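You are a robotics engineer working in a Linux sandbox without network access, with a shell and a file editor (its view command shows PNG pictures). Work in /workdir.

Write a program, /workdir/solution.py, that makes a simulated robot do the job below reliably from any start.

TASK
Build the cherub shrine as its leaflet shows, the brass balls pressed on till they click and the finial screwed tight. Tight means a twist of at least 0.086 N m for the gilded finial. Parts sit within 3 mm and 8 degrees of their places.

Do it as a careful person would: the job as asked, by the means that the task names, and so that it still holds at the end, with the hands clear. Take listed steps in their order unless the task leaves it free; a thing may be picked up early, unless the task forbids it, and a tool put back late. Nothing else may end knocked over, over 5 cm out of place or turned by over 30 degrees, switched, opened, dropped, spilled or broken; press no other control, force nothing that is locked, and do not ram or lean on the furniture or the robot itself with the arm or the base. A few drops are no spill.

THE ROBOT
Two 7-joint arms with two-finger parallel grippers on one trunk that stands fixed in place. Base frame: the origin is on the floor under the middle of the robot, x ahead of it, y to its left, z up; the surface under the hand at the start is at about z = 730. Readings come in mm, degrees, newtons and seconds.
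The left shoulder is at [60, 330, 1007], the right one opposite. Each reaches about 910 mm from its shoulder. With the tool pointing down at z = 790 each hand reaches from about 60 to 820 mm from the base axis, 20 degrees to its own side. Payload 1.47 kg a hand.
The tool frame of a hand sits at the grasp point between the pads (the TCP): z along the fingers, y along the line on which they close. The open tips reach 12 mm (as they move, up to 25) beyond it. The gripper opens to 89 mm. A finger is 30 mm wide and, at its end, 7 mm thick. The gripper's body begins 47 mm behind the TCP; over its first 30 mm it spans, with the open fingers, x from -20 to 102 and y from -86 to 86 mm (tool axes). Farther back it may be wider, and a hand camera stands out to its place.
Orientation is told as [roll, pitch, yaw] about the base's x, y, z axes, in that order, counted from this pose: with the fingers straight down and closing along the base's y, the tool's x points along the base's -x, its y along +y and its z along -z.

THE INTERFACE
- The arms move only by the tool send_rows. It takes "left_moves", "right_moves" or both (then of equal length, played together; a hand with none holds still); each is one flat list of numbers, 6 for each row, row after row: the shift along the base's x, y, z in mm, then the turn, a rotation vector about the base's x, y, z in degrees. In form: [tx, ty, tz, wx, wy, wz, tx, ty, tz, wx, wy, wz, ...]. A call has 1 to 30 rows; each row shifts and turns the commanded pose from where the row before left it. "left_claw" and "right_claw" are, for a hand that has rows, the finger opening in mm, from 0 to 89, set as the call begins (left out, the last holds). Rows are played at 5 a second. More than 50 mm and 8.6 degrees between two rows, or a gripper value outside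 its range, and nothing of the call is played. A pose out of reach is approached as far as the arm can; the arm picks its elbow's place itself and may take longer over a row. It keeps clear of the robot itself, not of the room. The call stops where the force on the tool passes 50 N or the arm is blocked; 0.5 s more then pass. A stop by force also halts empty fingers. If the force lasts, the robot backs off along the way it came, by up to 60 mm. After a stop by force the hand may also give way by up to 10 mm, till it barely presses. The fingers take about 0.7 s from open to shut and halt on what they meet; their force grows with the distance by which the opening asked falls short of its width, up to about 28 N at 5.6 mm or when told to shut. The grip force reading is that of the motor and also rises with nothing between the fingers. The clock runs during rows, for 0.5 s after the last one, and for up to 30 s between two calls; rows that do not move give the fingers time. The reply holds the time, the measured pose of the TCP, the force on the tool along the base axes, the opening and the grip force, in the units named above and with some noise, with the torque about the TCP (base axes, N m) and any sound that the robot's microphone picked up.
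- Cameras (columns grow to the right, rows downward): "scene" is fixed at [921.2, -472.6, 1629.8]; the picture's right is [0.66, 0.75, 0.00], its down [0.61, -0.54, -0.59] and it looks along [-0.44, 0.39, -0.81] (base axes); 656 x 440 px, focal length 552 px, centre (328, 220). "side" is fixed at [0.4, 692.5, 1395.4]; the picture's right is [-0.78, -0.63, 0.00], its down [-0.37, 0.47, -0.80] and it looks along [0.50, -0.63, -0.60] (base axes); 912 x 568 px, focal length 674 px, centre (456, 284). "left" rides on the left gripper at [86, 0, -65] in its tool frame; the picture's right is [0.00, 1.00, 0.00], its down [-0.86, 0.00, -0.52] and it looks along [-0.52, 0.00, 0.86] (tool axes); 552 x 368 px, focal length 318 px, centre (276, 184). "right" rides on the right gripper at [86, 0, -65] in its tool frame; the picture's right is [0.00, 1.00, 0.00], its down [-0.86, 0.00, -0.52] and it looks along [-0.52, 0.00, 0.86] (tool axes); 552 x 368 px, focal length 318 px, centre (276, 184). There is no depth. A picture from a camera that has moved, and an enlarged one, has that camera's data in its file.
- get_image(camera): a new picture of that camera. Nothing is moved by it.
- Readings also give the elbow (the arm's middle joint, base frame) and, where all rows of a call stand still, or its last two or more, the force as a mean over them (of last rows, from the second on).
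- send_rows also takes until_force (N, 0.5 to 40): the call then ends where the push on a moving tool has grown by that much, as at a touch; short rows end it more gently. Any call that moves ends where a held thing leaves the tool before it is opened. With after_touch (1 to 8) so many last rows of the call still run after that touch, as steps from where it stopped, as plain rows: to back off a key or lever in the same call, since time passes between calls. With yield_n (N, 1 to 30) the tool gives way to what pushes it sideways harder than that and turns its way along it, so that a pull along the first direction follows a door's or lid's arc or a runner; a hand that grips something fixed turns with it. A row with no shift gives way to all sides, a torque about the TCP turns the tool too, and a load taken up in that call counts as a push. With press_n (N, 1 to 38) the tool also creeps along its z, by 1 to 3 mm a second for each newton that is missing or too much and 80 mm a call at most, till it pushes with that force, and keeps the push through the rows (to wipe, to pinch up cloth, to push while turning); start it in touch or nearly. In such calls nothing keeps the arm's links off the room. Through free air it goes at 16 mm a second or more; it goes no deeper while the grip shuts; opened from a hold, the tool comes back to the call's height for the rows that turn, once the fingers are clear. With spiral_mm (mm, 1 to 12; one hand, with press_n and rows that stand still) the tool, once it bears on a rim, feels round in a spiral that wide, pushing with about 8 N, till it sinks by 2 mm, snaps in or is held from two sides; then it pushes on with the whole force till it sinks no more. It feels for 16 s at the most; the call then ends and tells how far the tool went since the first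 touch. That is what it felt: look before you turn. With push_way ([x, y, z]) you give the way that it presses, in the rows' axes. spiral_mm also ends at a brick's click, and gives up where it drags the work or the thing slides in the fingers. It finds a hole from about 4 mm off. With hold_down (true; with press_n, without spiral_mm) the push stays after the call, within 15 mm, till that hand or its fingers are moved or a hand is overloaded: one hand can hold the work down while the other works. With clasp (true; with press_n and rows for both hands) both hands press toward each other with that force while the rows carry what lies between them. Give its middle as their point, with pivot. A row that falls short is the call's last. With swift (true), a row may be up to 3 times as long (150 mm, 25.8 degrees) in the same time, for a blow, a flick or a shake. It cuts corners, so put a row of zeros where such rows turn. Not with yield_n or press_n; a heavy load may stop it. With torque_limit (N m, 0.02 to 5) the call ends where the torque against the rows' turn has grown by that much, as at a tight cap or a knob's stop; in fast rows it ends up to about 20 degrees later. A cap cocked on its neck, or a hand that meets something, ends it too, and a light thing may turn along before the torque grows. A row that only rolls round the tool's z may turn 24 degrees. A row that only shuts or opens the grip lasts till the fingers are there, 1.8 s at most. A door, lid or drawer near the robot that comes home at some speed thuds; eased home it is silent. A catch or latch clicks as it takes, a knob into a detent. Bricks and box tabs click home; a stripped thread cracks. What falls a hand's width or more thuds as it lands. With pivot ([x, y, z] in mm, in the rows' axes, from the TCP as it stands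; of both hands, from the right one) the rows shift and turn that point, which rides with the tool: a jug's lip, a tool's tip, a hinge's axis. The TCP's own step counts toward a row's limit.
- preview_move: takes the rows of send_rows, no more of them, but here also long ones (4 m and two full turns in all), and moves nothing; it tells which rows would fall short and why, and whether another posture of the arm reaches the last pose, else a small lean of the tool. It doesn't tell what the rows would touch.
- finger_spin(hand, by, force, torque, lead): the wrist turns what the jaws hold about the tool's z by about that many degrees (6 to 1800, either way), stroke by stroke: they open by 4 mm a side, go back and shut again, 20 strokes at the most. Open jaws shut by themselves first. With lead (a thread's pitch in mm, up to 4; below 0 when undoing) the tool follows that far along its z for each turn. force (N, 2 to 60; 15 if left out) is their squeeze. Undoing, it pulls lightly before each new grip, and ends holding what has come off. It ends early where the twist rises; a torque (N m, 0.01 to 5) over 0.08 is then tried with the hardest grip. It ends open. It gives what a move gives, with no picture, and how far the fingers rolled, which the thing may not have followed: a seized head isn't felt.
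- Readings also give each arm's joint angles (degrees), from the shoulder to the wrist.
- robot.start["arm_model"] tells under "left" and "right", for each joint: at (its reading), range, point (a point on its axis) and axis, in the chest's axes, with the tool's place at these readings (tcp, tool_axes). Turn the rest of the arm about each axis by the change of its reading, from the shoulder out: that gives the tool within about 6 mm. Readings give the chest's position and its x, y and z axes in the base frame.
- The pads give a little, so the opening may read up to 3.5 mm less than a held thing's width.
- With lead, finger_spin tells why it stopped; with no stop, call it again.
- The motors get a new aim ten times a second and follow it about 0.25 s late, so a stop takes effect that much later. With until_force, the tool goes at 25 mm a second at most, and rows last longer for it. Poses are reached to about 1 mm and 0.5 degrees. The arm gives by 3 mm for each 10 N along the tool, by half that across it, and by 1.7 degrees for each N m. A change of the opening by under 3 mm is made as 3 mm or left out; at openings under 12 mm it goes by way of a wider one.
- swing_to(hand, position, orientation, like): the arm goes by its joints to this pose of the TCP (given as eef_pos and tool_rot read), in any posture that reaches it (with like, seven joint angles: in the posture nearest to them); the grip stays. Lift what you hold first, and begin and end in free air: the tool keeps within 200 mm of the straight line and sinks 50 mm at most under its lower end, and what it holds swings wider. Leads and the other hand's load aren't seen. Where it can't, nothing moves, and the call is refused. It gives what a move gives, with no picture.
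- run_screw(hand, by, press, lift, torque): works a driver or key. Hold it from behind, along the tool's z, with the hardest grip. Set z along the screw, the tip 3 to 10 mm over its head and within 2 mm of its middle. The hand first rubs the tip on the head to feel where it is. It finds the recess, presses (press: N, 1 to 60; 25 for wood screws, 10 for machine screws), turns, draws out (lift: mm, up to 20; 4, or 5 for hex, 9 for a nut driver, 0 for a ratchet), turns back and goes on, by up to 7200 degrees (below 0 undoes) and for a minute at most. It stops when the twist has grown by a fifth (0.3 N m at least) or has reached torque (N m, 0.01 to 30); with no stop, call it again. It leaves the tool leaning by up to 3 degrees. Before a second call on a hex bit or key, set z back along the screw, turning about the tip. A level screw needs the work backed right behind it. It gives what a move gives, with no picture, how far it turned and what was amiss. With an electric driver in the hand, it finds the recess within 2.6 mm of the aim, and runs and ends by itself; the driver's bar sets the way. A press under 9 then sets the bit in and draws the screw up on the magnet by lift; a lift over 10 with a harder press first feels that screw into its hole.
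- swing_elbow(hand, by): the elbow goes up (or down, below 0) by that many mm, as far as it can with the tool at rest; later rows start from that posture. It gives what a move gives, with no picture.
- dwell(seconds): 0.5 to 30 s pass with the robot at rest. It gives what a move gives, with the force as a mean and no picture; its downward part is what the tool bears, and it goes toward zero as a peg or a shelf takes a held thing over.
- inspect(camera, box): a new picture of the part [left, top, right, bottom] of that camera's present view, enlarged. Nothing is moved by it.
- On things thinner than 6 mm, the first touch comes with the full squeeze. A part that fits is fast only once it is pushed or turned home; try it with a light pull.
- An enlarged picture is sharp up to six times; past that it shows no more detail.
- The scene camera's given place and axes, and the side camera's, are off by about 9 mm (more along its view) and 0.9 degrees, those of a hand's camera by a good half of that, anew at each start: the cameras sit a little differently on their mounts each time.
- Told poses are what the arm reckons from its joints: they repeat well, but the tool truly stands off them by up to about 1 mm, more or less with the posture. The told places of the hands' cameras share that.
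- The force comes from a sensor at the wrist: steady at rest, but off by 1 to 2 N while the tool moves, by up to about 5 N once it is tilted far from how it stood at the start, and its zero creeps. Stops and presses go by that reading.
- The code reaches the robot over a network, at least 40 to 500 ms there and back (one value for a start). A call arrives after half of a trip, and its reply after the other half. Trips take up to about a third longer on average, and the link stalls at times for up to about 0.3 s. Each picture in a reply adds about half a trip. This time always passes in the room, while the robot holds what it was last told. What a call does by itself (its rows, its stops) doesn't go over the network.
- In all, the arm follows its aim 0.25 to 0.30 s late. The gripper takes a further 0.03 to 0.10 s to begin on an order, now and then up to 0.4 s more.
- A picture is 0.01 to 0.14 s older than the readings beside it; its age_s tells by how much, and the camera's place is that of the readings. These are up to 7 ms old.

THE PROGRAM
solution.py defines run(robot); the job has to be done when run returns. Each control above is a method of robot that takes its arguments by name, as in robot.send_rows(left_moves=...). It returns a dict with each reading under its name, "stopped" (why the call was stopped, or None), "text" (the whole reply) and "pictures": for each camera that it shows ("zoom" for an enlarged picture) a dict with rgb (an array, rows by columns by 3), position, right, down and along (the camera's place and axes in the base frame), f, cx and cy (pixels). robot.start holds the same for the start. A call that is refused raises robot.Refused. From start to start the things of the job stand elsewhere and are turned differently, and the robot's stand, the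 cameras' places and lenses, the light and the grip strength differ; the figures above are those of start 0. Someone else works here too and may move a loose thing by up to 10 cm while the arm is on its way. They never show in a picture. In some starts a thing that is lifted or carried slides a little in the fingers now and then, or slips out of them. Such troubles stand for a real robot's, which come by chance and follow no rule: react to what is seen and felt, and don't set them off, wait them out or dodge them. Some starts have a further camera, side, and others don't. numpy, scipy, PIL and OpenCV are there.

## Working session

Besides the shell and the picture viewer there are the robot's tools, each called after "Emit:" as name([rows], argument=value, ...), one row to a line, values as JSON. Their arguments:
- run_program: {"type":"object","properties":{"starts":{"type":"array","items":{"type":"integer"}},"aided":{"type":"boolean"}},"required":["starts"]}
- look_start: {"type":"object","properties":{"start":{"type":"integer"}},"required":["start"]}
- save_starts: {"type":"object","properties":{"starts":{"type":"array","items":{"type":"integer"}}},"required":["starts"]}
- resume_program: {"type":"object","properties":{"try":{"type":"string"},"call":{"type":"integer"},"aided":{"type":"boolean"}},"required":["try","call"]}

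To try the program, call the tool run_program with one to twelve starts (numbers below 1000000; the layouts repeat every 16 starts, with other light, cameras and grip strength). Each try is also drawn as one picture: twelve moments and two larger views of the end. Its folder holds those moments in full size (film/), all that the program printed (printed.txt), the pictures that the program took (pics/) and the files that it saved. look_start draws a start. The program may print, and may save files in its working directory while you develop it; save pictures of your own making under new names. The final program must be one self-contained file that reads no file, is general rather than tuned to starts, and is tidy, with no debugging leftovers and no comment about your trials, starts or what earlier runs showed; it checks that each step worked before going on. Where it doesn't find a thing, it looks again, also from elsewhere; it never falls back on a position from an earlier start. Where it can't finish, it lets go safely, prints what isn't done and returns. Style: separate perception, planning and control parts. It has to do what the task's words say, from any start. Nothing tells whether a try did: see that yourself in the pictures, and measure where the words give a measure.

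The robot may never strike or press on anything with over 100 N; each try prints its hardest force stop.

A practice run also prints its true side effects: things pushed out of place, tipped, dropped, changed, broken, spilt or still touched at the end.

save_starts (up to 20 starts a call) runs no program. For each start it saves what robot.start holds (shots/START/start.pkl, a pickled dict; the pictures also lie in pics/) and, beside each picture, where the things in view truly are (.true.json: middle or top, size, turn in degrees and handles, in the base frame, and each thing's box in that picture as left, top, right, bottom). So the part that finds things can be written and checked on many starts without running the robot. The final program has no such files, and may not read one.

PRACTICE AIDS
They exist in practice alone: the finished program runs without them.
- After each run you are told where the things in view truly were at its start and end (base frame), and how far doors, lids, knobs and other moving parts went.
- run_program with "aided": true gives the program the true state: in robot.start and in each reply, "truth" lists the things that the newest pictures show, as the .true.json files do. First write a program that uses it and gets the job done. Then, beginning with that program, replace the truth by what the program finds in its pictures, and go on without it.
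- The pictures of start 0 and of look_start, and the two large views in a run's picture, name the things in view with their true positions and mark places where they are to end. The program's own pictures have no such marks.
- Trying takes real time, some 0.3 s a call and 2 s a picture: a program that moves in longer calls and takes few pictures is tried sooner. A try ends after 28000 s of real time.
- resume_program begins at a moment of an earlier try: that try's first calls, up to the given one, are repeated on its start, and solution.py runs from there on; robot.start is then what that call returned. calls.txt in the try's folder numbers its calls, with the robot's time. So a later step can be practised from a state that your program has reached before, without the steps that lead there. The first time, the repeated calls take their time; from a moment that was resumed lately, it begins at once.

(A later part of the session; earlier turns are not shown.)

```bash
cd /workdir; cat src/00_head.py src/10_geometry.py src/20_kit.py
```

```text
"""Builds the cherub shrine in the order of its leaflet."""

import copy
import itertools
from collections import Counter
from contextlib import suppress
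from dataclasses import dataclass, replace
from functools import cached_property, lru_cache

import cv2
import numpy as np
from scipy import ndimage
from scipy.sparse import csgraph
from scipy.spatial.transform import Rotation

# ---------------------------------------------------------------------------
# Geometry. Poses are 4 x 4 matrices; lengths are in mm and angles in degrees.
# ---------------------------------------------------------------------------

UP = np.array([0.0, 0.0, 1.0])
inverse = np.linalg.inv


def length(vectors):
    return np.linalg.norm(vectors, axis=-1)


def unit(vectors):
    vectors = np.asarray(vectors, float)
    return vectors / (length(vectors)[..., None] + 1e-12)


def shift(x=0.0, y=0.0, z=0.0):
    pose = np.eye(4)
    pose[:3, 3] = x, y, z
    return pose


def turn(x=0.0, y=0.0, z=0.0):
    """The turn by a rotation vector."""
    pose = np.eye(4)
    pose[:3, :3] = cv2.Rodrigues(np.radians([x, y, z]))[0]
    return pose


def turn_between(start, end):
    """The rotation vector, in base axes, from one pose to another."""
    return Rotation.from_matrix(end[:3, :3] @ start[:3, :3].T).as_rotvec(degrees=True)


def turned(pose, vector, about=None):
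    """The pose turned about a point (its own origin if none is given)."""
    about = pose[:3, 3] if about is None else about
    return shift(*about) @ turn(*vector) @ shift(*-about) @ pose


def angle_between(first, second):
    return np.degrees(np.arccos(np.clip((unit(first) * unit(second)).sum(-1), -1, 1)))


def turn_onto(first, second):
    """The rotation vector that takes one direction to another."""
    return unit(np.cross(first, second)) * angle_between(first, second)


def yaw_of(pose):
    return np.degrees(np.arctan2(pose[1, 0], pose[0, 0]))


def transform(pose, points):
    return np.asarray(points, float) @ pose[:3, :3].T + pose[:3, 3]


def interpolate(image, places):
    """Bilinear samples of an image at an array of (column, row) places."""
    count = places.size // 2
    grid = np.zeros((count // 256 + 1, 256, 2), np.float32)
    grid.reshape(-1, 2)[:count] = places.reshape(-1, 2)
    values = cv2.remap(image, grid, None, cv2.INTER_LINEAR, borderMode=cv2.BORDER_REPLICATE)
    return values.reshape(-1, *image.shape[2:])[:count].reshape(places.shape[:-1] + image.shape[2:])


def rectangle(width, depth, x=0.0, y=0.0):
    return np.array([(-1, -1), (1, -1), (1, 1), (-1, 1)]) * (width / 2, depth / 2) + (x, y)


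def oval(width, depth, x=0.0, y=0.0, corners=24):
    angles = np.linspace(0, 2 * np.pi, corners, endpoint=False)
    return np.c_[x + width / 2 * np.cos(angles), y + depth / 2 * np.sin(angles)]


def arch(width, foot, top):
    angles = np.linspace(0, np.pi, 25)
    bow = np.c_[np.cos(angles), np.sin(angles) - 1] * width / 2 + (0, top)
    return np.r_[[(-width / 2, foot), (width / 2, foot)], bow]


class Section:
    """A plane figure: an outline and holes, all given anticlockwise."""

    def __init__(self, outline, holes=()):
        loops = [np.array(outline, float)] + [np.array(hole, float)[::-1] for hole in holes]
        self.starts = np.concatenate(loops)
        self.ends = np.concatenate([np.roll(loop, -1, 0) for loop in loops])
        before = np.concatenate([np.roll(loop, 1, 0) for loop in loops])
        self.normals = unit(self.ends - self.starts)[:, ::-1] * (1, -1)
        self.normals_before = unit(self.starts - before)[:, ::-1] * (1, -1)
        self.low, self.high = self.starts.min(0) - 12, self.starts.max(0) + 12
        self.cell = (self.high - self.low).max() / 160

    @cached_property
    def _table(self):
        """On a grid: the signed distance and the way from the nearest point of the rim."""
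        axes = [np.arange(a, b + self.cell, self.cell) for a, b in zip(self.low, self.high)]
        grid = axes[0] + 1j * axes[1][:, None]
        nearest, winding = np.full(grid.shape, 1e9 + 0j), 0.0
        for start, end in zip(self.starts @ (1, 1j), self.ends @ (1, 1j)):
            away = grid - start - np.clip(((grid - start) / (end - start)).real, 0, 1) * (end - start)
            nearest = np.where(abs(away) < abs(nearest), away, nearest)
            winding = winding + np.angle((end - grid) * np.conj(start - grid))
        signed = np.where(winding > np.pi, -1, 1) * abs(nearest)
        return np.dstack([signed, nearest.real, nearest.imag]).astype(np.float32)

    def distance(self, places):
        inside = np.minimum(np.maximum(places, self.low), self.high)
        values = interpolate(self._table, (inside - self.low) / self.cell)
        away = places - inside + values[:, 1:]
        return np.where(values[:, 0] < 11, values[:, 0],
                        np.maximum(values[:, 0], np.hypot(away[:, 0], away[:, 1])))


class Prism:
    """A section drawn out along z.

    Like every solid it has `edges`, each with two ends and the normals of its two faces.
    """

    def __init__(self, outline, bottom, top, holes=(), pose=np.eye(4), drawn=True):
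        self.section, self.bottom, self.top = Section(outline, holes), bottom, top
        self.pose, self.into, self.drawn = pose, inverse(pose), drawn
        section = self.section

        def at(places, z):
            return np.c_[places, np.full(len(places), z)]

        walls = at(section.normals, 0)
        rims = [np.stack([at(section.starts, z), at(section.ends, z), walls, 0 * walls + UP * way], 1)
                for z, way in ((bottom, -1), (top, 1))]
        posts = np.stack([at(section.starts, bottom), at(section.starts, top), walls,
                          at(section.normals_before, 0)], 1)
        self.edges = np.concatenate(rims + [posts])

    def distance(self, points):
        points = transform(self.into, points)
        across = self.section.distance(points[:, :2])
        along = np.maximum(self.bottom - points[:, 2], points[:, 2] - self.top)
        return np.where((across > 0) & (along > 0), np.hypot(across, along), np.maximum(across, along))


class Lathe:
    """A profile of (radius, height) corners turned about z."""

    def __init__(self, profile, pose=np.eye(4), drawn=True, sides=36):
        self.section = section = Section(profile)
        self.pose, self.into, self.drawn = pose, inverse(pose), drawn

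        def at(places, step):
            angles = (np.arange(sides)[:, None] + step) * 2 * np.pi / sides
            return np.stack([places[:, 0] * np.cos(angles), places[:, 0] * np.sin(angles),
                             places[:, 1] + 0 * angles], -1).reshape(-1, 3)

        rings = np.stack([at(section.starts, 0), at(section.starts, 1),
                          at(section.normals, 0.5), at(section.normals_before, 0.5)], 1)
        ribs = np.stack([at(section.starts, 0), at(section.ends, 0),
                         at(section.normals, -0.5), at(section.normals, 0.5)], 1)
        edges = np.concatenate([rings, ribs])
        self.edges = edges[length(edges[:, :2, :2]).max(1) > 1e-6]

    def distance(self, points):
        points = transform(self.into, points)
        points[:, 1] = np.hypot(points[:, 0], points[:, 1])
        return self.section.distance(points[:, 1:])


class Taper:
    """The convex solid between two like outlines in (x, z), one at y = front and one at y = back."""

    def __init__(self, front_outline, back_outline, front, back):
        self.pose, self.into, self.drawn = np.eye(4), np.eye(4), True
        near, far = np.insert(front_outline, 1, front, axis=1), np.insert(back_outline, 1, back, axis=1)
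        walls = unit(np.cross(far - near, np.roll(near, -1, 0) - near))
        backward = 0 * walls + (0, 1, 0)
        self.edges = np.concatenate([np.stack([near, np.roll(near, -1, 0), walls, -backward], 1),
                                     np.stack([far, np.roll(far, -1, 0), walls, backward], 1),
                                     np.stack([near, far, walls, np.roll(walls, 1, 0)], 1)])
        self._normals = np.r_[walls, [(0, -1, 0), (0, 1, 0)]]
        self._offsets = np.r_[(walls * near).sum(1), -front, back]

    def distance(self, points):
        return (transform(self.into, points) @ self._normals.T - self._offsets).max(1)


def plate(outline, front, back, holes=(), drawn=True):
    """An upright prism: its outline is in (x, z) and it reaches from y = front to back."""
    return Prism(outline, -back, -front, holes, turn(x=90), drawn)


class Shape:
    """A rigid body made of solids."""

    def __init__(self, *solids):
        self.solids = solids
        placed = [solid.edges @ solid.pose[:3, :3].T + np.outer((1, 1, 0, 0), solid.pose[:3, 3])
                  for solid in solids]
        self.corners = np.concatenate(placed)[:, 0]
        self.edges = np.concatenate([edges for edges, solid in zip(placed, solids) if solid.drawn])
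        self.sharp = angle_between(self.edges[:, 2], self.edges[:, 3]) > 50
        self.low, self.high = self.corners.min(0), self.corners.max(0)
        self.middle = (self.low + self.high) / 2
        self.radius = length(self.corners - self.middle).max()
        self.hulls = [edges[:, 0] for edges in placed]

    def distance(self, points):
        return np.min([solid.distance(points) for solid in self.solids], axis=0)

    def contour(self, eye, count):
        """Evenly spread points on the edges that face an eye.

        Gives the points, the edges' directions, their outward normals and the points'
        spacing. What hides the points is not considered.
        """
        starts, ends, first, second = self.edges.transpose(1, 0, 2)
        sight = unit(eye - (starts + ends) / 2)
        facing = np.array([(first * sight).sum(1) > 0, (second * sight).sum(1) > 0])
        rim = facing[0] != facing[1]
        sizes = length(np.cross(ends - starts, sight)) * (rim | self.sharp & facing[0])
        run = np.cumsum(sizes)
        marks = (np.arange(count) + np.random.default_rng(0).random(count)) * run[-1] / count
        index = np.searchsorted(run, marks)
        along = (ends - starts)[index]
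        points = ends[index] - along * ((run[index] - marks) / sizes[index])[:, None]
        return points, unit(along), unit(first[index] + second[index]), run[-1] / count

    def hides(self, points, eye):
        """Which points this shape hides from an eye."""
        ways = unit(eye - points) + 1e-9
        spans = np.array([(self.low - points) / ways, (self.high - points) / ways])
        gone = np.maximum(spans.min(0).max(1), 0)
        limit = np.minimum(spans.max(0).min(1), length(eye - points))
        hidden = np.zeros(len(points), bool)
        live = np.flatnonzero(gone < limit)
        while len(live):
            room = self.distance(points[live] + ways[live] * gone[live, None])
            hidden[live] = room < 0
            gone[live] += room + np.minimum(0.5 + 0.2 * gone[live], 2.5)
            live = live[(room >= 0) & (gone[live] < limit[live])]
        return hidden


@dataclass(eq=False)
class Body:
    """A shape at a pose."""

    shape: Shape
    pose: np.ndarray

    @property
    def middle(self):
        return transform(self.pose, self.shape.middle)

    @property
    def corners(self):
        return transform(self.pose, self.shape.corners)

    @property
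    def bounds(self):
        half = abs(self.pose[:3, :3]) @ (self.shape.high - self.shape.low) / 2
        return self.middle - half, self.middle + half

    def distance(self, points, within=np.inf):
        """Signed distances; beyond `within` they are only lower bounds."""
        points = transform(inverse(self.pose), points)
        room = length(np.maximum(np.maximum(self.shape.low - points, points - self.shape.high), 0))
        near = room < within
        if near.any():
            room[near] = self.shape.distance(points[near])
        return room

    def hides(self, points, eye):
        if not (length(np.cross(unit(points - eye), self.middle - eye)) < self.shape.radius).any():
            return np.zeros(len(points), bool)
        into = inverse(self.pose)
        return self.shape.hides(transform(into, points), transform(into, eye))


def joined(bodies):
    """One shape made of several bodies."""
    solids = []
    for body in bodies:
        for solid in map(copy.copy, body.shape.solids):
            solid.pose = body.pose @ solid.pose
            solid.into = inverse(solid.pose)
            solids.append(solid)
    return Shape(*solids)
# ---------------------------------------------------------------------------
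# What is known beforehand: the robot, the bench, the kit and its leaflet
# ---------------------------------------------------------------------------

DOWN = np.diag([-1.0, 1.0, -1.0, 1.0])
CAMERA = shift(86, 0, -65) @ turn(y=-31.1) @ turn(z=90)
WIDEST = 89.0
SIDES = (-1, 1)


def box(width, depth, bottom, top, x=0.0, y=0.0, **options):
    return Prism(rectangle(width, depth, x, y), bottom, top, **options)


def rod(radius, bottom, top, x=0.0, y=0.0):
    profile = [(0, bottom), (radius, bottom), (radius, top - 1.2), (radius - 1, top), (0, top)]
    return Lathe(profile, shift(x, y), sides=24)


def tip_reach(gap):
    """How far the fingertips reach beyond the TCP."""
    return np.sqrt(55 ** 2 - ((gap - 18) / 2) ** 2) - 30


def pad_middle(gap):
    return (tip_reach(gap) - 5) * UP


def _finger():
    def layer(half_width, root, tip, corner, inner, outer):
        angles = np.linspace(0, np.pi / 2, 4)
        bend = corner * np.c_[np.cos(angles) - 1, np.sin(angles) - 1] + (half_width, tip)
        return plate(np.r_[[(-half_width, root), (half_width, root)], bend, bend[::-1] * (-1, 1)], inner, outer)

    exact = Shape(layer(14.7, -38.7, -1.33, 2.7, 0.2, 2), layer(16.05, -40.1, 0, 4, 2, 7.15),
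                  layer(7.7, -48, -7.6, 6, 7.15, 14.27), box(24, 14, -60, -40.5, y=10, drawn=False))
    return exact, Shape(box(33, 8, -41, 0.3, y=3.4), box(17, 8, -41, -7, y=10.5), box(32, 18, -60, -38, y=9))


FINGER, FINGER_HULL = _finger()


def fingers(gap, tool=np.eye(4), shape=FINGER_HULL):
    return [Body(shape, tool @ turn(z=angle) @ shift(0, gap / 2, tip_reach(gap))) for angle in (0, 180)]


def jaws(gap):
    """Both fingers in full detail, in the tool's frame."""
    return Body(joined(fingers(gap, shape=FINGER)), np.eye(4))


@lru_cache
def hand_balls(gap):
    """Balls (x, y, z, radius) that cover the hand, the bulky ones with room to spare."""
    finger = [(x, 3.4, z, 3.6) for x in (-12.4, -6.2, 0, 6.2, 12.4) for z in (-3.6, -10)]
    finger += [(x, 3.4, z, 3.8) for x in (-12.4, 12.4) for z in (-17, -24, -31)]
    finger += [(0, 7.4, z, 7.4) for z in (-14, -23, -32)]
    finger += [(-8, 10, -44, 10), (8, 10, -44, 10), (0, 23, -57, 11), (0, 37, -68, 12), (0, 29, -84, 13)]
    finger = np.array(finger) + (0, gap / 2, tip_reach(max(gap - 10, 18)), 0)
    body = [(x, y, -62, 18) for x in (-11, 11) for y in (-36, -18, 0, 18, 36)]
    body += [(0, y, z, radius) for y in (-22, 22) for z, radius in ((-88, 36), (-116, 39), (-146, 42))]
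    body += [(0, 0, -178, 56), (-43, 0, -92, 22), (-43, 0, -112, 22),
             (95, 0, -82, 24), (72, 0, -98, 13), (54, 0, -110, 13)]
    return np.r_[finger, finger * (1, -1, 1, 1), body]


TRUNK = Body(Shape(rod(85, 700, 1600, -30), box(290, 900, 600, 745, 10)), np.eye(4))


@dataclass
class Grip:
    """A place to hold a part. Unturned, the fingers point down and close along the part's y.

    `depths` are how far the fingertips may go past the centre, the best first. From a depth
    of 0 they feel their way on till they touch what the part lies on.
    """

    centre: tuple
    width: float
    depths: tuple
    asides: tuple = ()
    turned: tuple = (0, 0, 0)
    cost: float = 0.0


@dataclass(eq=False)
class Kind:
    """A kind of part. Its origin is the middle of its underside and its front faces -y.

    `rests` are the turns in which it can lie still, `engagement` is how far it slides
    onto or into its seat, and `play` is how closely it has to be brought over that.
    """

    name: str
    colour: str
    shape: Shape
    grips: tuple = ()
    engagement: float = 0.0
    rests: tuple = ((0, 0, 0),)
    round: bool = False
    reversible: bool = False
    play: float = 0.5


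MAKESHIFT = 250.0  # The cost of a grip that only serves to pick a fallen part up.
CROSSWISE = (0, 0, 90)
STANDING, LYING, ON_ITS_BACK, ON_ITS_TIP, UPENDED = ((angle, 0, 0) for angle in (0, 90, -90, 119, 180))

# The bench is told from the middle of its board's top, with x away from the robot.
TABLE_HEIGHT, BOARD_THICKNESS, STAND_DEPTH = 730.0, 12.0, 14.0
BOARD = Kind("board", "board", Shape(box(330, 740, -BOARD_THICKNESS, 0)))
STANDS = Shape(box(24, 110, 0, 8, 130, -300), box(21.6, 49.6, 0, 9, 50, -290),
               *[box(19.6, 31.4, 0, STAND_DEPTH, x, -145) for x in (50, 120)],
               *[box(28, 28, 0, 12.5, -30, y) for y in (-262, -318)])
TABLE = Shape(box(820, 1190, -300, -BOARD_THICKNESS, 197, -100))
WALL = Shape(box(2400, 600, -300, 1200, 200, -995))
HEADROOM = Shape(box(1200, 1800, -300, 150, 300, -100))
LEAFLET = Kind("leaflet", "print", Shape(
    Prism(rectangle(424, 3, 0, 1.5), 1.7, 304, pose=turn(x=-30)),
    Prism([(3, 0), (152, 0), (152, 258)], -210, 210, pose=turn(z=90) @ turn(x=90), drawn=False)))

RODS = [(70 * side, y) for y in (50, -10) for side in SIDES]
PINS = [(66 * side, -48) for side in SIDES]

PLINTH = Kind("plinth", "dark", Shape(
    box(190, 140, 0, 0.01), box(190, 140, 0, 10.6, drawn=False),
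    box(188.1, 138.1, 11.6, 11.7, holes=[rectangle(184.25, 134.25)]),
    box(181.5, 131.5, 10, 19.6, drawn=False), box(181.5, 131.5, 19.6, 19.7, holes=[rectangle(37.8, 9.5, 0, -51.7)]),
    *[rod(2.3, 20, 70, *place) for place in RODS], *[rod(2.3, 20, 26.8, *place) for place in PINS]))

_HALF_LEG = [(2.8, 0), (10.05, 0), (10.45, 1), (10.45, 4), (8.45, 6), (9.85, 10.5)]
LEG = Kind("leg", "brass", Shape(Lathe(_HALF_LEG + [(10.45, 15)] + [(r, 30 - z) for r, z in _HALF_LEG[::-1]])),
           [Grip((0, 0, 18), 21, (13, 6), (6, 10.5))], 50, (STANDING, LYING), round=True, reversible=True, play=0.7)

_LUG = [(-14, 12), (14, 12), (14, 22), (7, 27.5), (0, 29.5), (-7, 27.5), (-14, 22)]
DECK = Kind("deck", "dark", Shape(
    box(164, 84, 0, 12, holes=[rectangle(98.5, 52, 0, 8), rectangle(95.4, 11.5, 0, -26)]
        + [oval(6.15, 6.15, x, y - 20) for x, y in RODS]),
    box(110, 76, 0, 4, drawn=False),
    *[Prism(_LUG, 72, 80, pose=turn(z=90 * side) @ turn(x=90)) for side in SIDES]),
    [Grip((0, 0, 7), 84, (5.5,), (20, 40))]
    + [Grip((76 * side, 0, 21), 8, (7,), turned=CROSSWISE, cost=12) for side in SIDES], 20, play=0.9)

CASE = Kind("timer case", "gilded", Shape(
    Taper(arch(93.8, 0, 123.7), arch(81.3, 0, 117.7), -25, 25),
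    *[box(27.2, 13.8, 82, 98, 56.4 * side, 4, holes=[rectangle(15.2, 7.2, 59 * side, 4)]) for side in SIDES],
    Lathe([(0, 119), (9.8, 119), (9.8, 125), (0, 125)]), rod(2.8, 125, 148)),
    [Grip((0, 0, 108), 50, (14,)), Grip((0, 0, 138), 6, (10, 5), turned=CROSSWISE, cost=6),
     Grip((0, 0, 142), 6, (6,), (10.5,), turned=CROSSWISE, cost=25)]
    + [Grip((66 * side, 4, 90), 16, (7,), turned=(90 * face, 0, 0), cost=10) for side in SIDES for face in SIDES],
    8, (STANDING, LYING, ON_ITS_BACK))

BALL = Kind("ball", "brass", Shape(Lathe(
    [(0, 10), (2.5, 10), (2.5, 1.2), (3.5, 0), (8, 0), (8, 0.8), (9.1, 5), (9.55, 8.7), (9.3, 12.8),
     (7.1, 16.8), (3.7, 18.8), (0, 19.8)])),
    [Grip((0, 0, 9), 19, (7.5, 5.5), (6, 10.5))], 8, (STANDING, LYING, UPENDED), round=True, play=0.7)

PANEL = Kind("cherub panel", "dark", Shape(
    plate(arch(93.4, 8, 131.5), 0.2, 3.2), box(94, 10, 0, 8), plate(oval(84, 72, 0, 48), -11, 0.2, drawn=False)),
    [Grip((0, 1.7, 127), 3, (4,), (5,)), Grip((0, 1.7, 119), 85, (6, 0), turned=CROSSWISE, cost=MAKESHIFT + 30)]
    + [Grip((x * side, 1.7, z), 3, (6,), cost=MAKESHIFT) for side in SIDES for x, z in ((22, 116), (38, 92))]
    + [Grip((x, 0, 4), 10, (4,), cost=MAKESHIFT) for x in (-40, 0, 40)]
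    + [Grip((48 * side, -2, 4), 8, (0,), turned=(90, 0, 0), cost=MAKESHIFT) for side in SIDES],
    8, (ON_ITS_BACK, LYING))

_WING = [(-6.9, 13.7), (6.9, 13.7), (16.3, 17.4), (21.8, 15.8), (24.8, 21.5), (32.5, 22.3), (33.6, 29.7),
         (42.8, 33.2), (42.7, 40), (52, 47.5), (48.7, 53), (57.8, 67.2), (38, 65), (18.5, 59.5),
         (4.2, 49.2), (-4.9, 32.3)]
_TAB = [(-6.35, 0), (6.35, 0), (7, 0.65), (7, 13.7), (-7, 13.7), (-7, 0.65)]
WING = Kind("wing", "white", Shape(plate(_WING, -2.8, 2.8), plate(_TAB, -3, 3)),
            [Grip((12, 0, 37), 5.6, (12, 6)), Grip((21, 0, 38), 38.5, (6, 0), turned=(42, 42, 83), cost=MAKESHIFT),
             Grip((0, 0, -4), 14, (6, 0), turned=CROSSWISE, cost=MAKESHIFT + 10)]
            + [Grip((x, 0, z), 5.8, (5,), cost=MAKESHIFT) for x, z in ((0, 9), (25, 29), (41, 54), (12, 46))],
            14, (LYING, ON_ITS_BACK), play=0.4)

TOOTH = 22.5
_TEETH = [transform(turn(z=TOOTH * tooth), (*corner, 0))[:2]
          for tooth in range(16) for corner in ((16.1, -2.1), (19, -1), (19, 1), (16.1, 2.1))]
COG = Kind("cog", "red", Shape(
    Prism(_TEETH, 0, 2.9, [oval(22, 22)]), Lathe([(3.27, 0), (8, 0), (8, 11), (7, 12), (3.27, 12)])),
    [Grip((0, 0, 9), 16, (5, 3.5), (6, 10.5)), Grip((0, 0, 2), 37, (1.5,), cost=8),
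     Grip((0, 0, 1.5), 37, (5,), (10.5,), cost=MAKESHIFT)], 23, round=True)

FINIAL = Kind("finial", "brass", Shape(Lathe(
    [(0, 12), (3.2, 12), (3.2, 0), (12.2, 0), (12.8, 1.5), (12.8, 12.7), (4, 19.7), (5.5, 24), (1, 33.7), (0, 33.7)])),
    [Grip((0, 0, 8.5), 25.6, (7, 5), (6, 10.5))], 11, (STANDING, LYING, ON_ITS_TIP), round=True)

CUP = Kind("cup", "brass", Shape(Lathe(
    [(0, 8), (2.7, 8), (2.7, 0), (11, 0), (11, 2), (7.5, 4), (7.5, 9), (11, 11), (11, 23), (8.3, 23), (7.4, 22),
     (7.4, 11.2), (0, 11.2)])),
    [Grip((0, 0, 17), 22, (9, 5), (6, 10.5)), Grip((0, 0, 11), 22, (6,), (10.5,), cost=6)],
    7, (STANDING, LYING, UPENDED), round=True)

CANDLE = Kind("candle", "white", Shape(Lathe(
    [(0, 0), (6.2, 0), (7, 1.1), (7, 44.6), (4.7, 47.5), (0.5, 49.5), (0.5, 53.4), (0, 53.4)])),
    [Grip((0, 0, 32), 14, (13, 4), (6, 10.5))], 12, (STANDING, LYING), round=True)

MEDALLION = Kind("medallion", "dark", Shape(
    plate(oval(55.7, 31.2, 0, 27.7, 40), -2.5, 2.5), box(35.8, 7.8, 0, 13.7),
    plate(oval(53, 29.6, 0, 27.7, 40), -2.7, 2.7, holes=[oval(49.3, 26.6, 0, 27.7, 40)])),
    [Grip((0, 0, 31), 5, (12, 6)), Grip((0, 0, 27.7), 56, (10, 5), (8,), turned=CROSSWISE, cost=3),
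     Grip((0, 0, 6), 7.8, (5,), cost=MAKESHIFT), Grip((0, 0, 21.7), 43.3, (0,), turned=(90, 0, 0), cost=MAKESHIFT),
     *[Grip((0, 0, z), width, (0,), turned=CROSSWISE, cost=MAKESHIFT) for z, width in ((-3, 35.8), (17, 56))]],
    9, (STANDING, ON_ITS_BACK))

LARGE = (PLINTH, DECK, CASE, PANEL)
SMALL = (LEG, BALL, CUP, FINIAL, CANDLE, COG, WING, MEDALLION)
FLAT = (PANEL, WING, MEDALLION)
FLOORS = {PLINTH: (20,), DECK: (4, 12)}
IN_STANDS = [(PANEL, shift(130, -300) @ turn(z=-90)), (MEDALLION, shift(50, -290) @ turn(z=-90)),
             *[(WING, shift(x, -145, 0.4) @ turn(z=-90) @ turn(y=3)) for x in (50, 120)]]


@dataclass(eq=False)
class Step:
    """A part, its seat as told from the plinth, and the number of the step whose part guides it.

    Where the fingers can't follow it all the way, it is left to sink the last `drop` by itself.
    """

    kind: Kind
    seat: np.ndarray
    host: int = 0
    drop: float = 0.0


STEPS = [
    Step(PLINTH, np.eye(4)),
    *[Step(LEG, shift(*place, 20)) for place in RODS],
    Step(DECK, shift(0, 20, 50)),
    *[Step(BALL, shift(*place, 62)) for place in RODS],
    Step(CASE, shift(0, 28.3, 54), 5),
    Step(PANEL, shift(0, -5.7, 54), 5, drop=3),
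    Step(WING, shift(59, 32.3, 138), 10),
    Step(WING, shift(-59, 32.3, 138) @ turn(z=180), 10),
    Step(COG, shift(0, 28.3, 179), 10),
    Step(FINIAL, shift(0, 28.3, 191), 10),
    *[Step(CUP, shift(*place, 20)) for place in PINS],
    *[Step(CANDLE, shift(*place, 31.2), host) for place, host in zip(PINS, (16, 17))],
    Step(MEDALLION, shift(0, -51.7, 11)),
]
```

```bash
cd /workdir; cat src/80_job.py
```

```text
# ---------------------------------------------------------------------------
# Control: taking and seating the parts, and the job as a whole
# ---------------------------------------------------------------------------

HOVER = 3.0
ENTERED = {step.kind: 0.35 * step.kind.engagement for step in STEPS} | {BALL: 4.5, WING: 9, FINIAL: 8.5}
LEAST_LEAD = {BALL: -0.08, CUP: -0.08, DECK: -0.08, CANDLE: 0.05}  # In support, over the same part reversed.
PRESSES = (27, 38, 38, 38)
TIGHTENING = 0.11
LEAST_SCREWING = 1000
MOST_SETBACKS = 10


class Builder(Workplace):
    """Carries out the leaflet's steps.

    `setbacks` counts those of the present step, and `unchecked` is its part while that has been
    let go in its seat but hasn't been seen to sit there.
    """

    def __init__(self, robot):
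        super().__init__(robot)
        self.setbacks, self.unchecked, self.faults = 0, None, []

    def planner(self, part, holder=None, seat=None):
        planner = Planner(self.scene, list(self.hands), part.kind, seat)
        if holder:
            planner.holding(holder.arm, part, replace(holder.grasp, tool=inverse(holder.held.pose)))
        return planner

    def pick(self, hand, move):
        thing, scene, name = move.thing, self.scene, move.thing.kind.name
        hand.set_gap(min(hand.gap, move.grasp.opening))
        self.go(hand, hand.beside(move.pick, back=STANDOFF))
        hand.set_gap(move.grasp.opening)
        view, hiders = hand.close_up(thing.corners), scene.hiders([thing])
        seen, result = recognise([thing], [view], hiders, 2)
        if seen.support < 0.3 and result.extent > thing.shape.radius:
            raise Setback(f"the {name} isn't where it was", thing)
        if thing.kind in LEAST_LEAD and thing not in self.studied:
            rival, _ = recognise([seen.reversed()], [view], hiders, 2)
            if seen.support < max(rival.support + LEAST_LEAD[thing.kind], 0.5 * (thing.kind is BALL)):
                raise Setback(f"the {name} needed a closer look", None if self.study(thing) else thing)
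        tool = min(equivalents(seen) @ move.grasp.tool, key=lambda tool: length(turn_between(tool, move.pick)))
        hand.take(seen, move.grasp, tool, lost=thing)
        scene.loose.remove(thing)
        dangling = move.grasp.rough or move.grasp.cost >= MAKESHIFT
        self.lift(hand, scene.sunk(seen), further=dangling * seen.shape.radius)

    def lift(self, hand, sunk=0, further=0):
        tool = hand.tool
        hand.slide(shift(z=sunk + 3) @ tool, hand.beside(tool, up=sunk + LIFT + further), pace=7)

    def check_hold(self, hand):
        """Measures how the part sits between the fingers."""
        view = hand.close_up(hand.part.corners).from_tool(hand.mount, fingers(hand.gap))
        result = fit_slid(hand.held, view, hand.gap, anyhow=self.setbacks % 2)
        if result.support > 0.25:
            hand.held = hand.held.at(result.pose)

    def check_face(self, hand):
        """Has the other hand measure how a flat part sits between the fingers, if it can get there."""
        if edge_on(hand.held):
            with suppress(NoWay):
                result = fit_face(hand.held, self.show(hand), hand.gap)
                if result.support > 0.25:
                    hand.held = hand.held.at(result.pose)

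    def set_down(self, hand, move):
        self.check_face(hand)
        self.go(hand, hand.beside(move.place, up=STAND_DEPTH + LIFT))
        self.check_hold(hand)
        above = shift(z=6) @ tool_for(hand.held, move.goal.at(move.place @ inverse(move.grasp.tool)), move.place)
        if self.scene.room(above, load_balls(hand.gap)) < 0:
            above = shift(z=6) @ move.place
        hand.slide(above, until_force=8)
        hand.must_be_at(above)
        hand.lower(9, 2.5)
        self.scene.loose.append(move.goal)
        hand.let_go()
        hand.back_off()

    def hand_over(self, giver, move):
        """Holds the part up for the other hand to take."""
        taker = self.other(giver)
        self.check_face(giver)
        self.go(giver, move.place)
        self.check_hold(giver)
        if not giver.part.is_like(move.goal):
            raise Setback(f"the {giver.held.kind.name} has turned in the fingers")
        taker.set_gap(move.taken.opening + 10)
        self.travel(taker, giver.part.pose @ move.taken.tool @ shift(z=-HANDOVER_STANDOFF))
        taker.settle()
        part = giver.part
        views = [hand.close_up(part.corners) for hand in (giver, taker)]
        for view in views:
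            view.hiders = fingers(giver.gap, giver.tool) + fingers(taker.gap, taker.tool)
        part = part.at(fit(part, views, [2, 2, 2, 5, 5, 5], 4).pose)
        taker.take(part, move.taken, part.pose @ move.taken.tool)
        giver.let_go()
        giver.slide(giver.beside(giver.tool, back=HANDOVER_STANDOFF))

    def vantage(self, hand, above, step):
        """A pose that shows the shrine well, and the foot of a dark part against the bright board."""
        scene, rated = self.scene, []
        hosts = [scene.shrine[number] for number in {0, step.host} if not STEPS[number].kind.round]
        for tool in vantages(hand.arm, above, load_balls(hand.gap, hand.held), self.obstacles(hand)):
            view = hand.view_at(tool, hand.lens)
            merit = 1
            if step.kind in (CASE, PANEL, MEDALLION):
                foot = np.unique(transform(tool, hand.held.foot), axis=0)
                foot = foot[length(foot - view.eye).argsort()[:2]]
                foot = np.linspace(*foot, 5)
                backdrop = np.linspace(foot, view.on_level(view.project(foot), LEVELS[1]), 15).reshape(-1, 3)
                merit = 0.5 + distance_to([scene.leaflet, *scene.shrine], backdrop).min() / 20
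            merit = min(merit, *[firmness(host, view, scene.hiders([host]), above[:3, 3]) / 15 for host in hosts])
            if merit >= 1:
                return tool
            rated.append((merit, tool))
        return max(rated, key=lambda pair: pair[0])[1]

    def aim(self, hand, step, near):
        """Measures the part and its seat, and brings the one close above the other."""
        scene, kind = self.scene, step.kind
        self.check_face(hand)
        self.go(hand, self.vantage(hand, hand.beside(near, up=kind.engagement + LIFT), step))
        views = [hand.view()]
        if not scene.follow_host(0, views, (1, 4)):
            raise Setback("the shrine isn't where it was", scene.shrine[0])
        self.check_hold(hand)
        if step.host:
            views.append(hand.close_up(scene.seat(step).foot + kind.engagement * UP, 40))
            scene.follow_host(step.host, views, (1, 3))
        home = tool_for(hand.held, scene.target(step), near)
        if scene.room(shift(z=kind.engagement + HOVER) @ home, load_balls(hand.gap)) < 0:
            raise Setback(f"the {kind.name} has slid too far in the fingers")
        if length(hand.way_to(hand.beside(home, up=kind.engagement + LIFT))[:3]) > 20:
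            self.travel(hand, hand.beside(home, up=kind.engagement + LIFT))
        hand.slide(shift(z=kind.engagement + 9) @ home, pace=8)
        hand.settle()
        close = hand.close_up(np.r_[hand.part.foot, scene.seat(step).foot + kind.engagement * UP], 30)
        close.doubt = 0
        hand.held = hand.held.at(fit_held(hand.held, close.from_tool(hand.mount, fingers(hand.gap)), hand.gap, 0.3).pose)
        scene.follow_host(step.host, [*views, close], (0.6,))

    def peck(self, hand, home, rub):
        """Lowers the part till it touches, lets a chamfer guide it, and gives its height over its seat."""
        kind = hand.held.kind

        def height():
            return -hand.way_to(home)[2]

        hand.lower(height() + 1.5, 7 if kind.round else 3)
        landing = height()
        if landing > ENTERED[kind] if kind.round else 2.5 < landing < kind.engagement - 3.5:
            hand.push_down(5, rows=5, give=1)
            if ENTERED[kind] < height() < landing - 1.5:
                hand.lower(height() + 1.5, 7)
        if rub and height() > ENTERED[kind]:
            hand.feel_round()
        return height()

    def insert(self, hand, step, near):
        """Lowers the part into its seat, trying further and further aside whenever it lands on the rim.

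        A part that sits firmly in the fingers is at last rubbed round on the rim.
        """
        kind, target = step.kind, self.scene.target(step)
        home = tool_for(hand.held, target, near)
        axes = target.pose[:2, :2] * (1, 1.8 if kind in (CASE, PANEL) else 1)  # These fit closely only in depth.
        eye, foot = (hand.tool @ hand.mount)[:3, 3], hand.part.foot
        sight = foot[length(foot - eye).argmin()] - eye
        flat = edge_on(hand.held)
        correction, asides = np.zeros(2), 3 if flat or kind in LARGE else 7
        numbers = (0, 0, *(np.arange(asides) + asides * self.setbacks) % 21 + 1, 0)
        for count, number in enumerate(numbers, 1):
            aside = 0.45 * np.sqrt(number) * np.exp(2.4j * number)
            offset = correction + axes @ (aside.real, aside.imag)
            hand.align(shift(*offset, kind.engagement + HOVER) @ home)
            height = self.peck(hand, home, rub=count == len(numbers) and kind in (DECK, CASE, MEDALLION))
            if height < ENTERED[kind]:
                return
            if not flat:  # One camera can't tell distances well, so a miss in height is one along its line of sight.
                correction = np.clip(height - kind.engagement, -4 if kind.round else -1, 4) * sight[:2] / sight[2]
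            hand.slide(shift(z=max(kind.engagement - height, 0) + HOVER + 1) @ hand.tool, pace=3)
        raise Setback(f"the {kind.name} doesn't go into its seat")

    def press_on(self, hand, ball):
        """Presses a ball down with the shut fingertips, harder each time, and tells whether it has clicked."""
        tool = hand.tool
        touching = shift(*ball.middle - transform(tool, (tip_reach(0) + 10) * UP)) @ tool
        hand.slide(tool @ shift(z=-20), shift(z=3) @ touching, pace=8)
        hand.set_gap(0)
        for force in PRESSES:
            hand.push_down(force)
            if length(hand.way_to(touching)[:2]) > 7:  # The fingertips are sliding off.
                break
            hand.push_down(1)
            sounds = " ".join(hand.link.heard)
            if sounds.rfind("snap") > sounds.rfind("pop"):
                return True
        return False

    def screw_on(self, hand):
        """Spins the finial down and tells whether it has come tight. If it binds early, it is started anew."""
        rolled = 0
        for _ in range(7):
            reply = hand.link.call("finger_spin", hand=hand.side, by=1440, torque=TIGHTENING, lead=1)
            rolled += reply["fingers rolled"]
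            if "torque asked for" not in (reply["stopped"] or ""):
                continue
            if rolled > LEAST_SCREWING:
                return True
            hand.link.call("finger_spin", hand=hand.side, by=-rolled - 90, lead=-1)
            rolled = 0
        return False

    def seat(self, hand, step, near):
        """Puts the part in the hand into its seat and makes it fast if it is meant to be."""
        scene, kind = self.scene, step.kind
        self.aim(hand, step, near)
        free_force = hand.reading("force")
        hand.link.heard.clear()
        self.insert(hand, step, near)
        hand.ease(free_force)
        part = hand.part
        tight = kind is FINIAL and self.screw_on(hand)
        self.unchecked = part
        hand.let_go()
        clicked = kind is BALL and self.press_on(hand, part)
        hand.back_off()
        seat = scene.seat(step, part)
        if tight or clicked:
            self.accept(seat)
        elif kind not in (BALL, FINIAL) and (seen := scene.glance_at(seat, hand.close_up(seat.corners))):
            self.accept(seen)

    def check_seat(self, step):
        """Looks from all round at the part that has been let go in its seat."""
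        scene, kind, seat = self.scene, step.kind, self.scene.seat(step)
        views = self.look_round(seat.middle, 190 + 1.5 * seat.shape.radius)
        for host in sorted({0, step.host}):
            scene.follow_host(host, views, (1, 4))
        seat, self.unchecked = scene.seat(step, self.unchecked), None
        part = scene.examine(seat, views)
        if part.support < 0.3:
            raise Setback(f"the {kind.name} isn't in its seat", seat)
        if length(part.middle - seat.middle) > (1.8 if kind is BALL else 3.5) or part.angle_to(seat.pose) > 7:
            scene.loose.append(part)
            raise Setback(f"the {kind.name} hasn't gone home")
        if kind is FINIAL:
            self.faults.append("tightening the finial")
        self.accept(part)

    def accept(self, part):
        self.scene.shrine.append(part)
        self.setbacks, self.unchecked = 0, None

    def lay_down(self, hand):
        """Lowers the part in the hand onto a free place, anyhow, and gives it as it was let go."""
        tool = self.planner(hand.part, hand).laying(hand.arm, hand.tool, hand.held)
        if tool is None:
            raise Setback(f"there is no room to put the {hand.held.kind.name} down")
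        self.go(hand, hand.beside(tool, up=STAND_DEPTH + LIFT))
        hand.slide(shift(z=15) @ tool, pace=8, until_force=4)
        hand.lower(25, 2.5)
        part = hand.part
        hand.let_go()
        hand.back_off()
        return part

    def put_aside(self, hand):
        """Gets rid of the part in the hand, if possible so that it stays as it is set down, and gives it."""
        part = hand.part
        move = self.planner(part, hand).move_aside(part, {STANDING, *part.kind.rests} - {ON_ITS_TIP, UPENDED})
        if np.isinf(move.cost):
            return self.lay_down(hand)
        self.set_down(hand, move)
        return move.goal

    def make_way(self, part, holder):
        """Moves a part that has no way to its seat into the open, and gives it to be looked at anew."""
        if any(arm.shunned for arm in self.hands):
            for arm in self.hands:
                arm.shunned.clear()
        elif holder:
            return self.put_aside(holder)
        elif part in self.studied and np.isfinite((move := self.planner(part).rough_pick(part)).cost):
            self.pick(self.hands[move.arm], move)
            return self.lay_down(self.hands[move.arm])
        return None if holder else part

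    def secure(self, part):
        """Stands a part up on a free place, and tells whether there was a way to."""
        move = self.planner(part).move_aside(part, [STANDING])
        if np.isfinite(move.cost):
            self.pick(self.hands[move.arm], move)
            self.set_down(self.hands[move.arm], move)
        return np.isfinite(move.cost)

    def advance(self, step, parts, holder=None):
        """Brings one of the parts into the step's seat, or one move nearer to it."""
        scene = self.scene
        if step.kind is WING and len(parts) == 2 and not self.surplus()[WING]:
            parts = [one_of_pair(scene, list(self.hands), parts)]
        planner = self.planner(parts[0], holder, scene.target(step))
        move = planner.first_move(parts)
        if np.isinf(move.cost):
            part = parts[self.setbacks % len(parts)]
            raise Setback(f"there was no way to bring the {step.kind.name} to its seat", self.make_way(part, holder))
        hand = self.hands[move.arm]
        if not holder:
            self.pick(hand, move)
        if move.goal is planner.seat:
            self.seat(hand, step, move.place)
        elif move.taken:
            self.hand_over(hand, move)
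        else:
            self.set_down(hand, move)

    def do(self, step):
        """Does what is next for a step."""
        if self.unchecked:
            return self.check_seat(step)
        for hand in self.hands.values():
            if hand.held:
                return self.advance(step, [hand.part], hand) if hand.held.kind is step.kind else self.put_aside(hand)
        for kind in self.missing(LARGE):
            return self.hunt(kind)
        loose = self.scene.loose
        unclear = [part for part in loose if part.kind is BALL and not part.upright and part not in self.studied]
        if any(self.secure(part) for part in self.scene.at_the_brink() if part not in unclear):
            return None
        if unclear:
            return self.study(unclear[0]) or self.find_again(unclear[0])
        parts = [part for part in loose if part.kind is step.kind]
        return self.advance(step, parts) if parts else self.hunt(step.kind)

    def get_clear(self, lost=None):
        """Takes a hand that is in among the things back into free air."""
        for hand in self.hands.values():
            other = self.other(hand)
            further = [thing for thing in (lost, other.held and other.part) if thing]
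            if self.scene.room(hand.tool, load_balls(hand.gap, hand.held), further) < 12:
                if hand.held:
                    self.lift(hand)
                else:
                    hand.set_gap(hand.gap + 8)
                    hand.back_off()

    def recover(self, setback):
        """Gets ready to go on after a setback. A part that keeps giving trouble is put down and looked at anew."""
        self.get_clear(setback.lost)
        if setback.lost:
            self.find_again(setback.lost)
        elif isinstance(setback, Bump):
            self.survey(ROUND_THE_BOARD, SURVEY_DISTANCES[0])
        for hand in self.hands.values():
            if hand.held and STANDING in hand.held.kind.rests and self.setbacks % 3 == 0:
                self.find_again(self.put_aside(hand))

    def build(self):
        setback = None
        while (done := len(self.scene.shrine)) < len(STEPS):
            try:
                if setback:
                    self.recover(setback)
                setback = None
                self.do(STEPS[done])
            except Setback as trouble:
                print(f"Step {done}: {trouble}.")
                setback, self.setbacks = trouble, self.setbacks + 1
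                if self.setbacks > MOST_SETBACKS or self.vain_hunts == len(SURVEY_DISTANCES):
                    return

    def finish(self):
        """Empties the hands and takes them away."""
        for _ in range(4):
            try:
                self.get_clear()
                for hand in sorted(self.hands.values(), key=lambda hand: not hand.held):
                    if hand.held:
                        self.put_aside(hand)
                    self.park(hand)
                return
            except Setback as trouble:
                print(f"While finishing: {trouble}.")


def run(robot):
    builder = Builder(robot)
    try:
        builder.get_ready()
        builder.build()
        builder.finish()
    except Setback as trouble:
        print(f"Stopped: {trouble}.")
    done = len(builder.scene.shrine) if builder.scene else 0
    undone = builder.faults + [f"seating the {step.kind.name}" for step in STEPS[max(done, 1):]]
    print(f"Not done: {', '.join(undone)}." if undone else "The shrine is built.")
```

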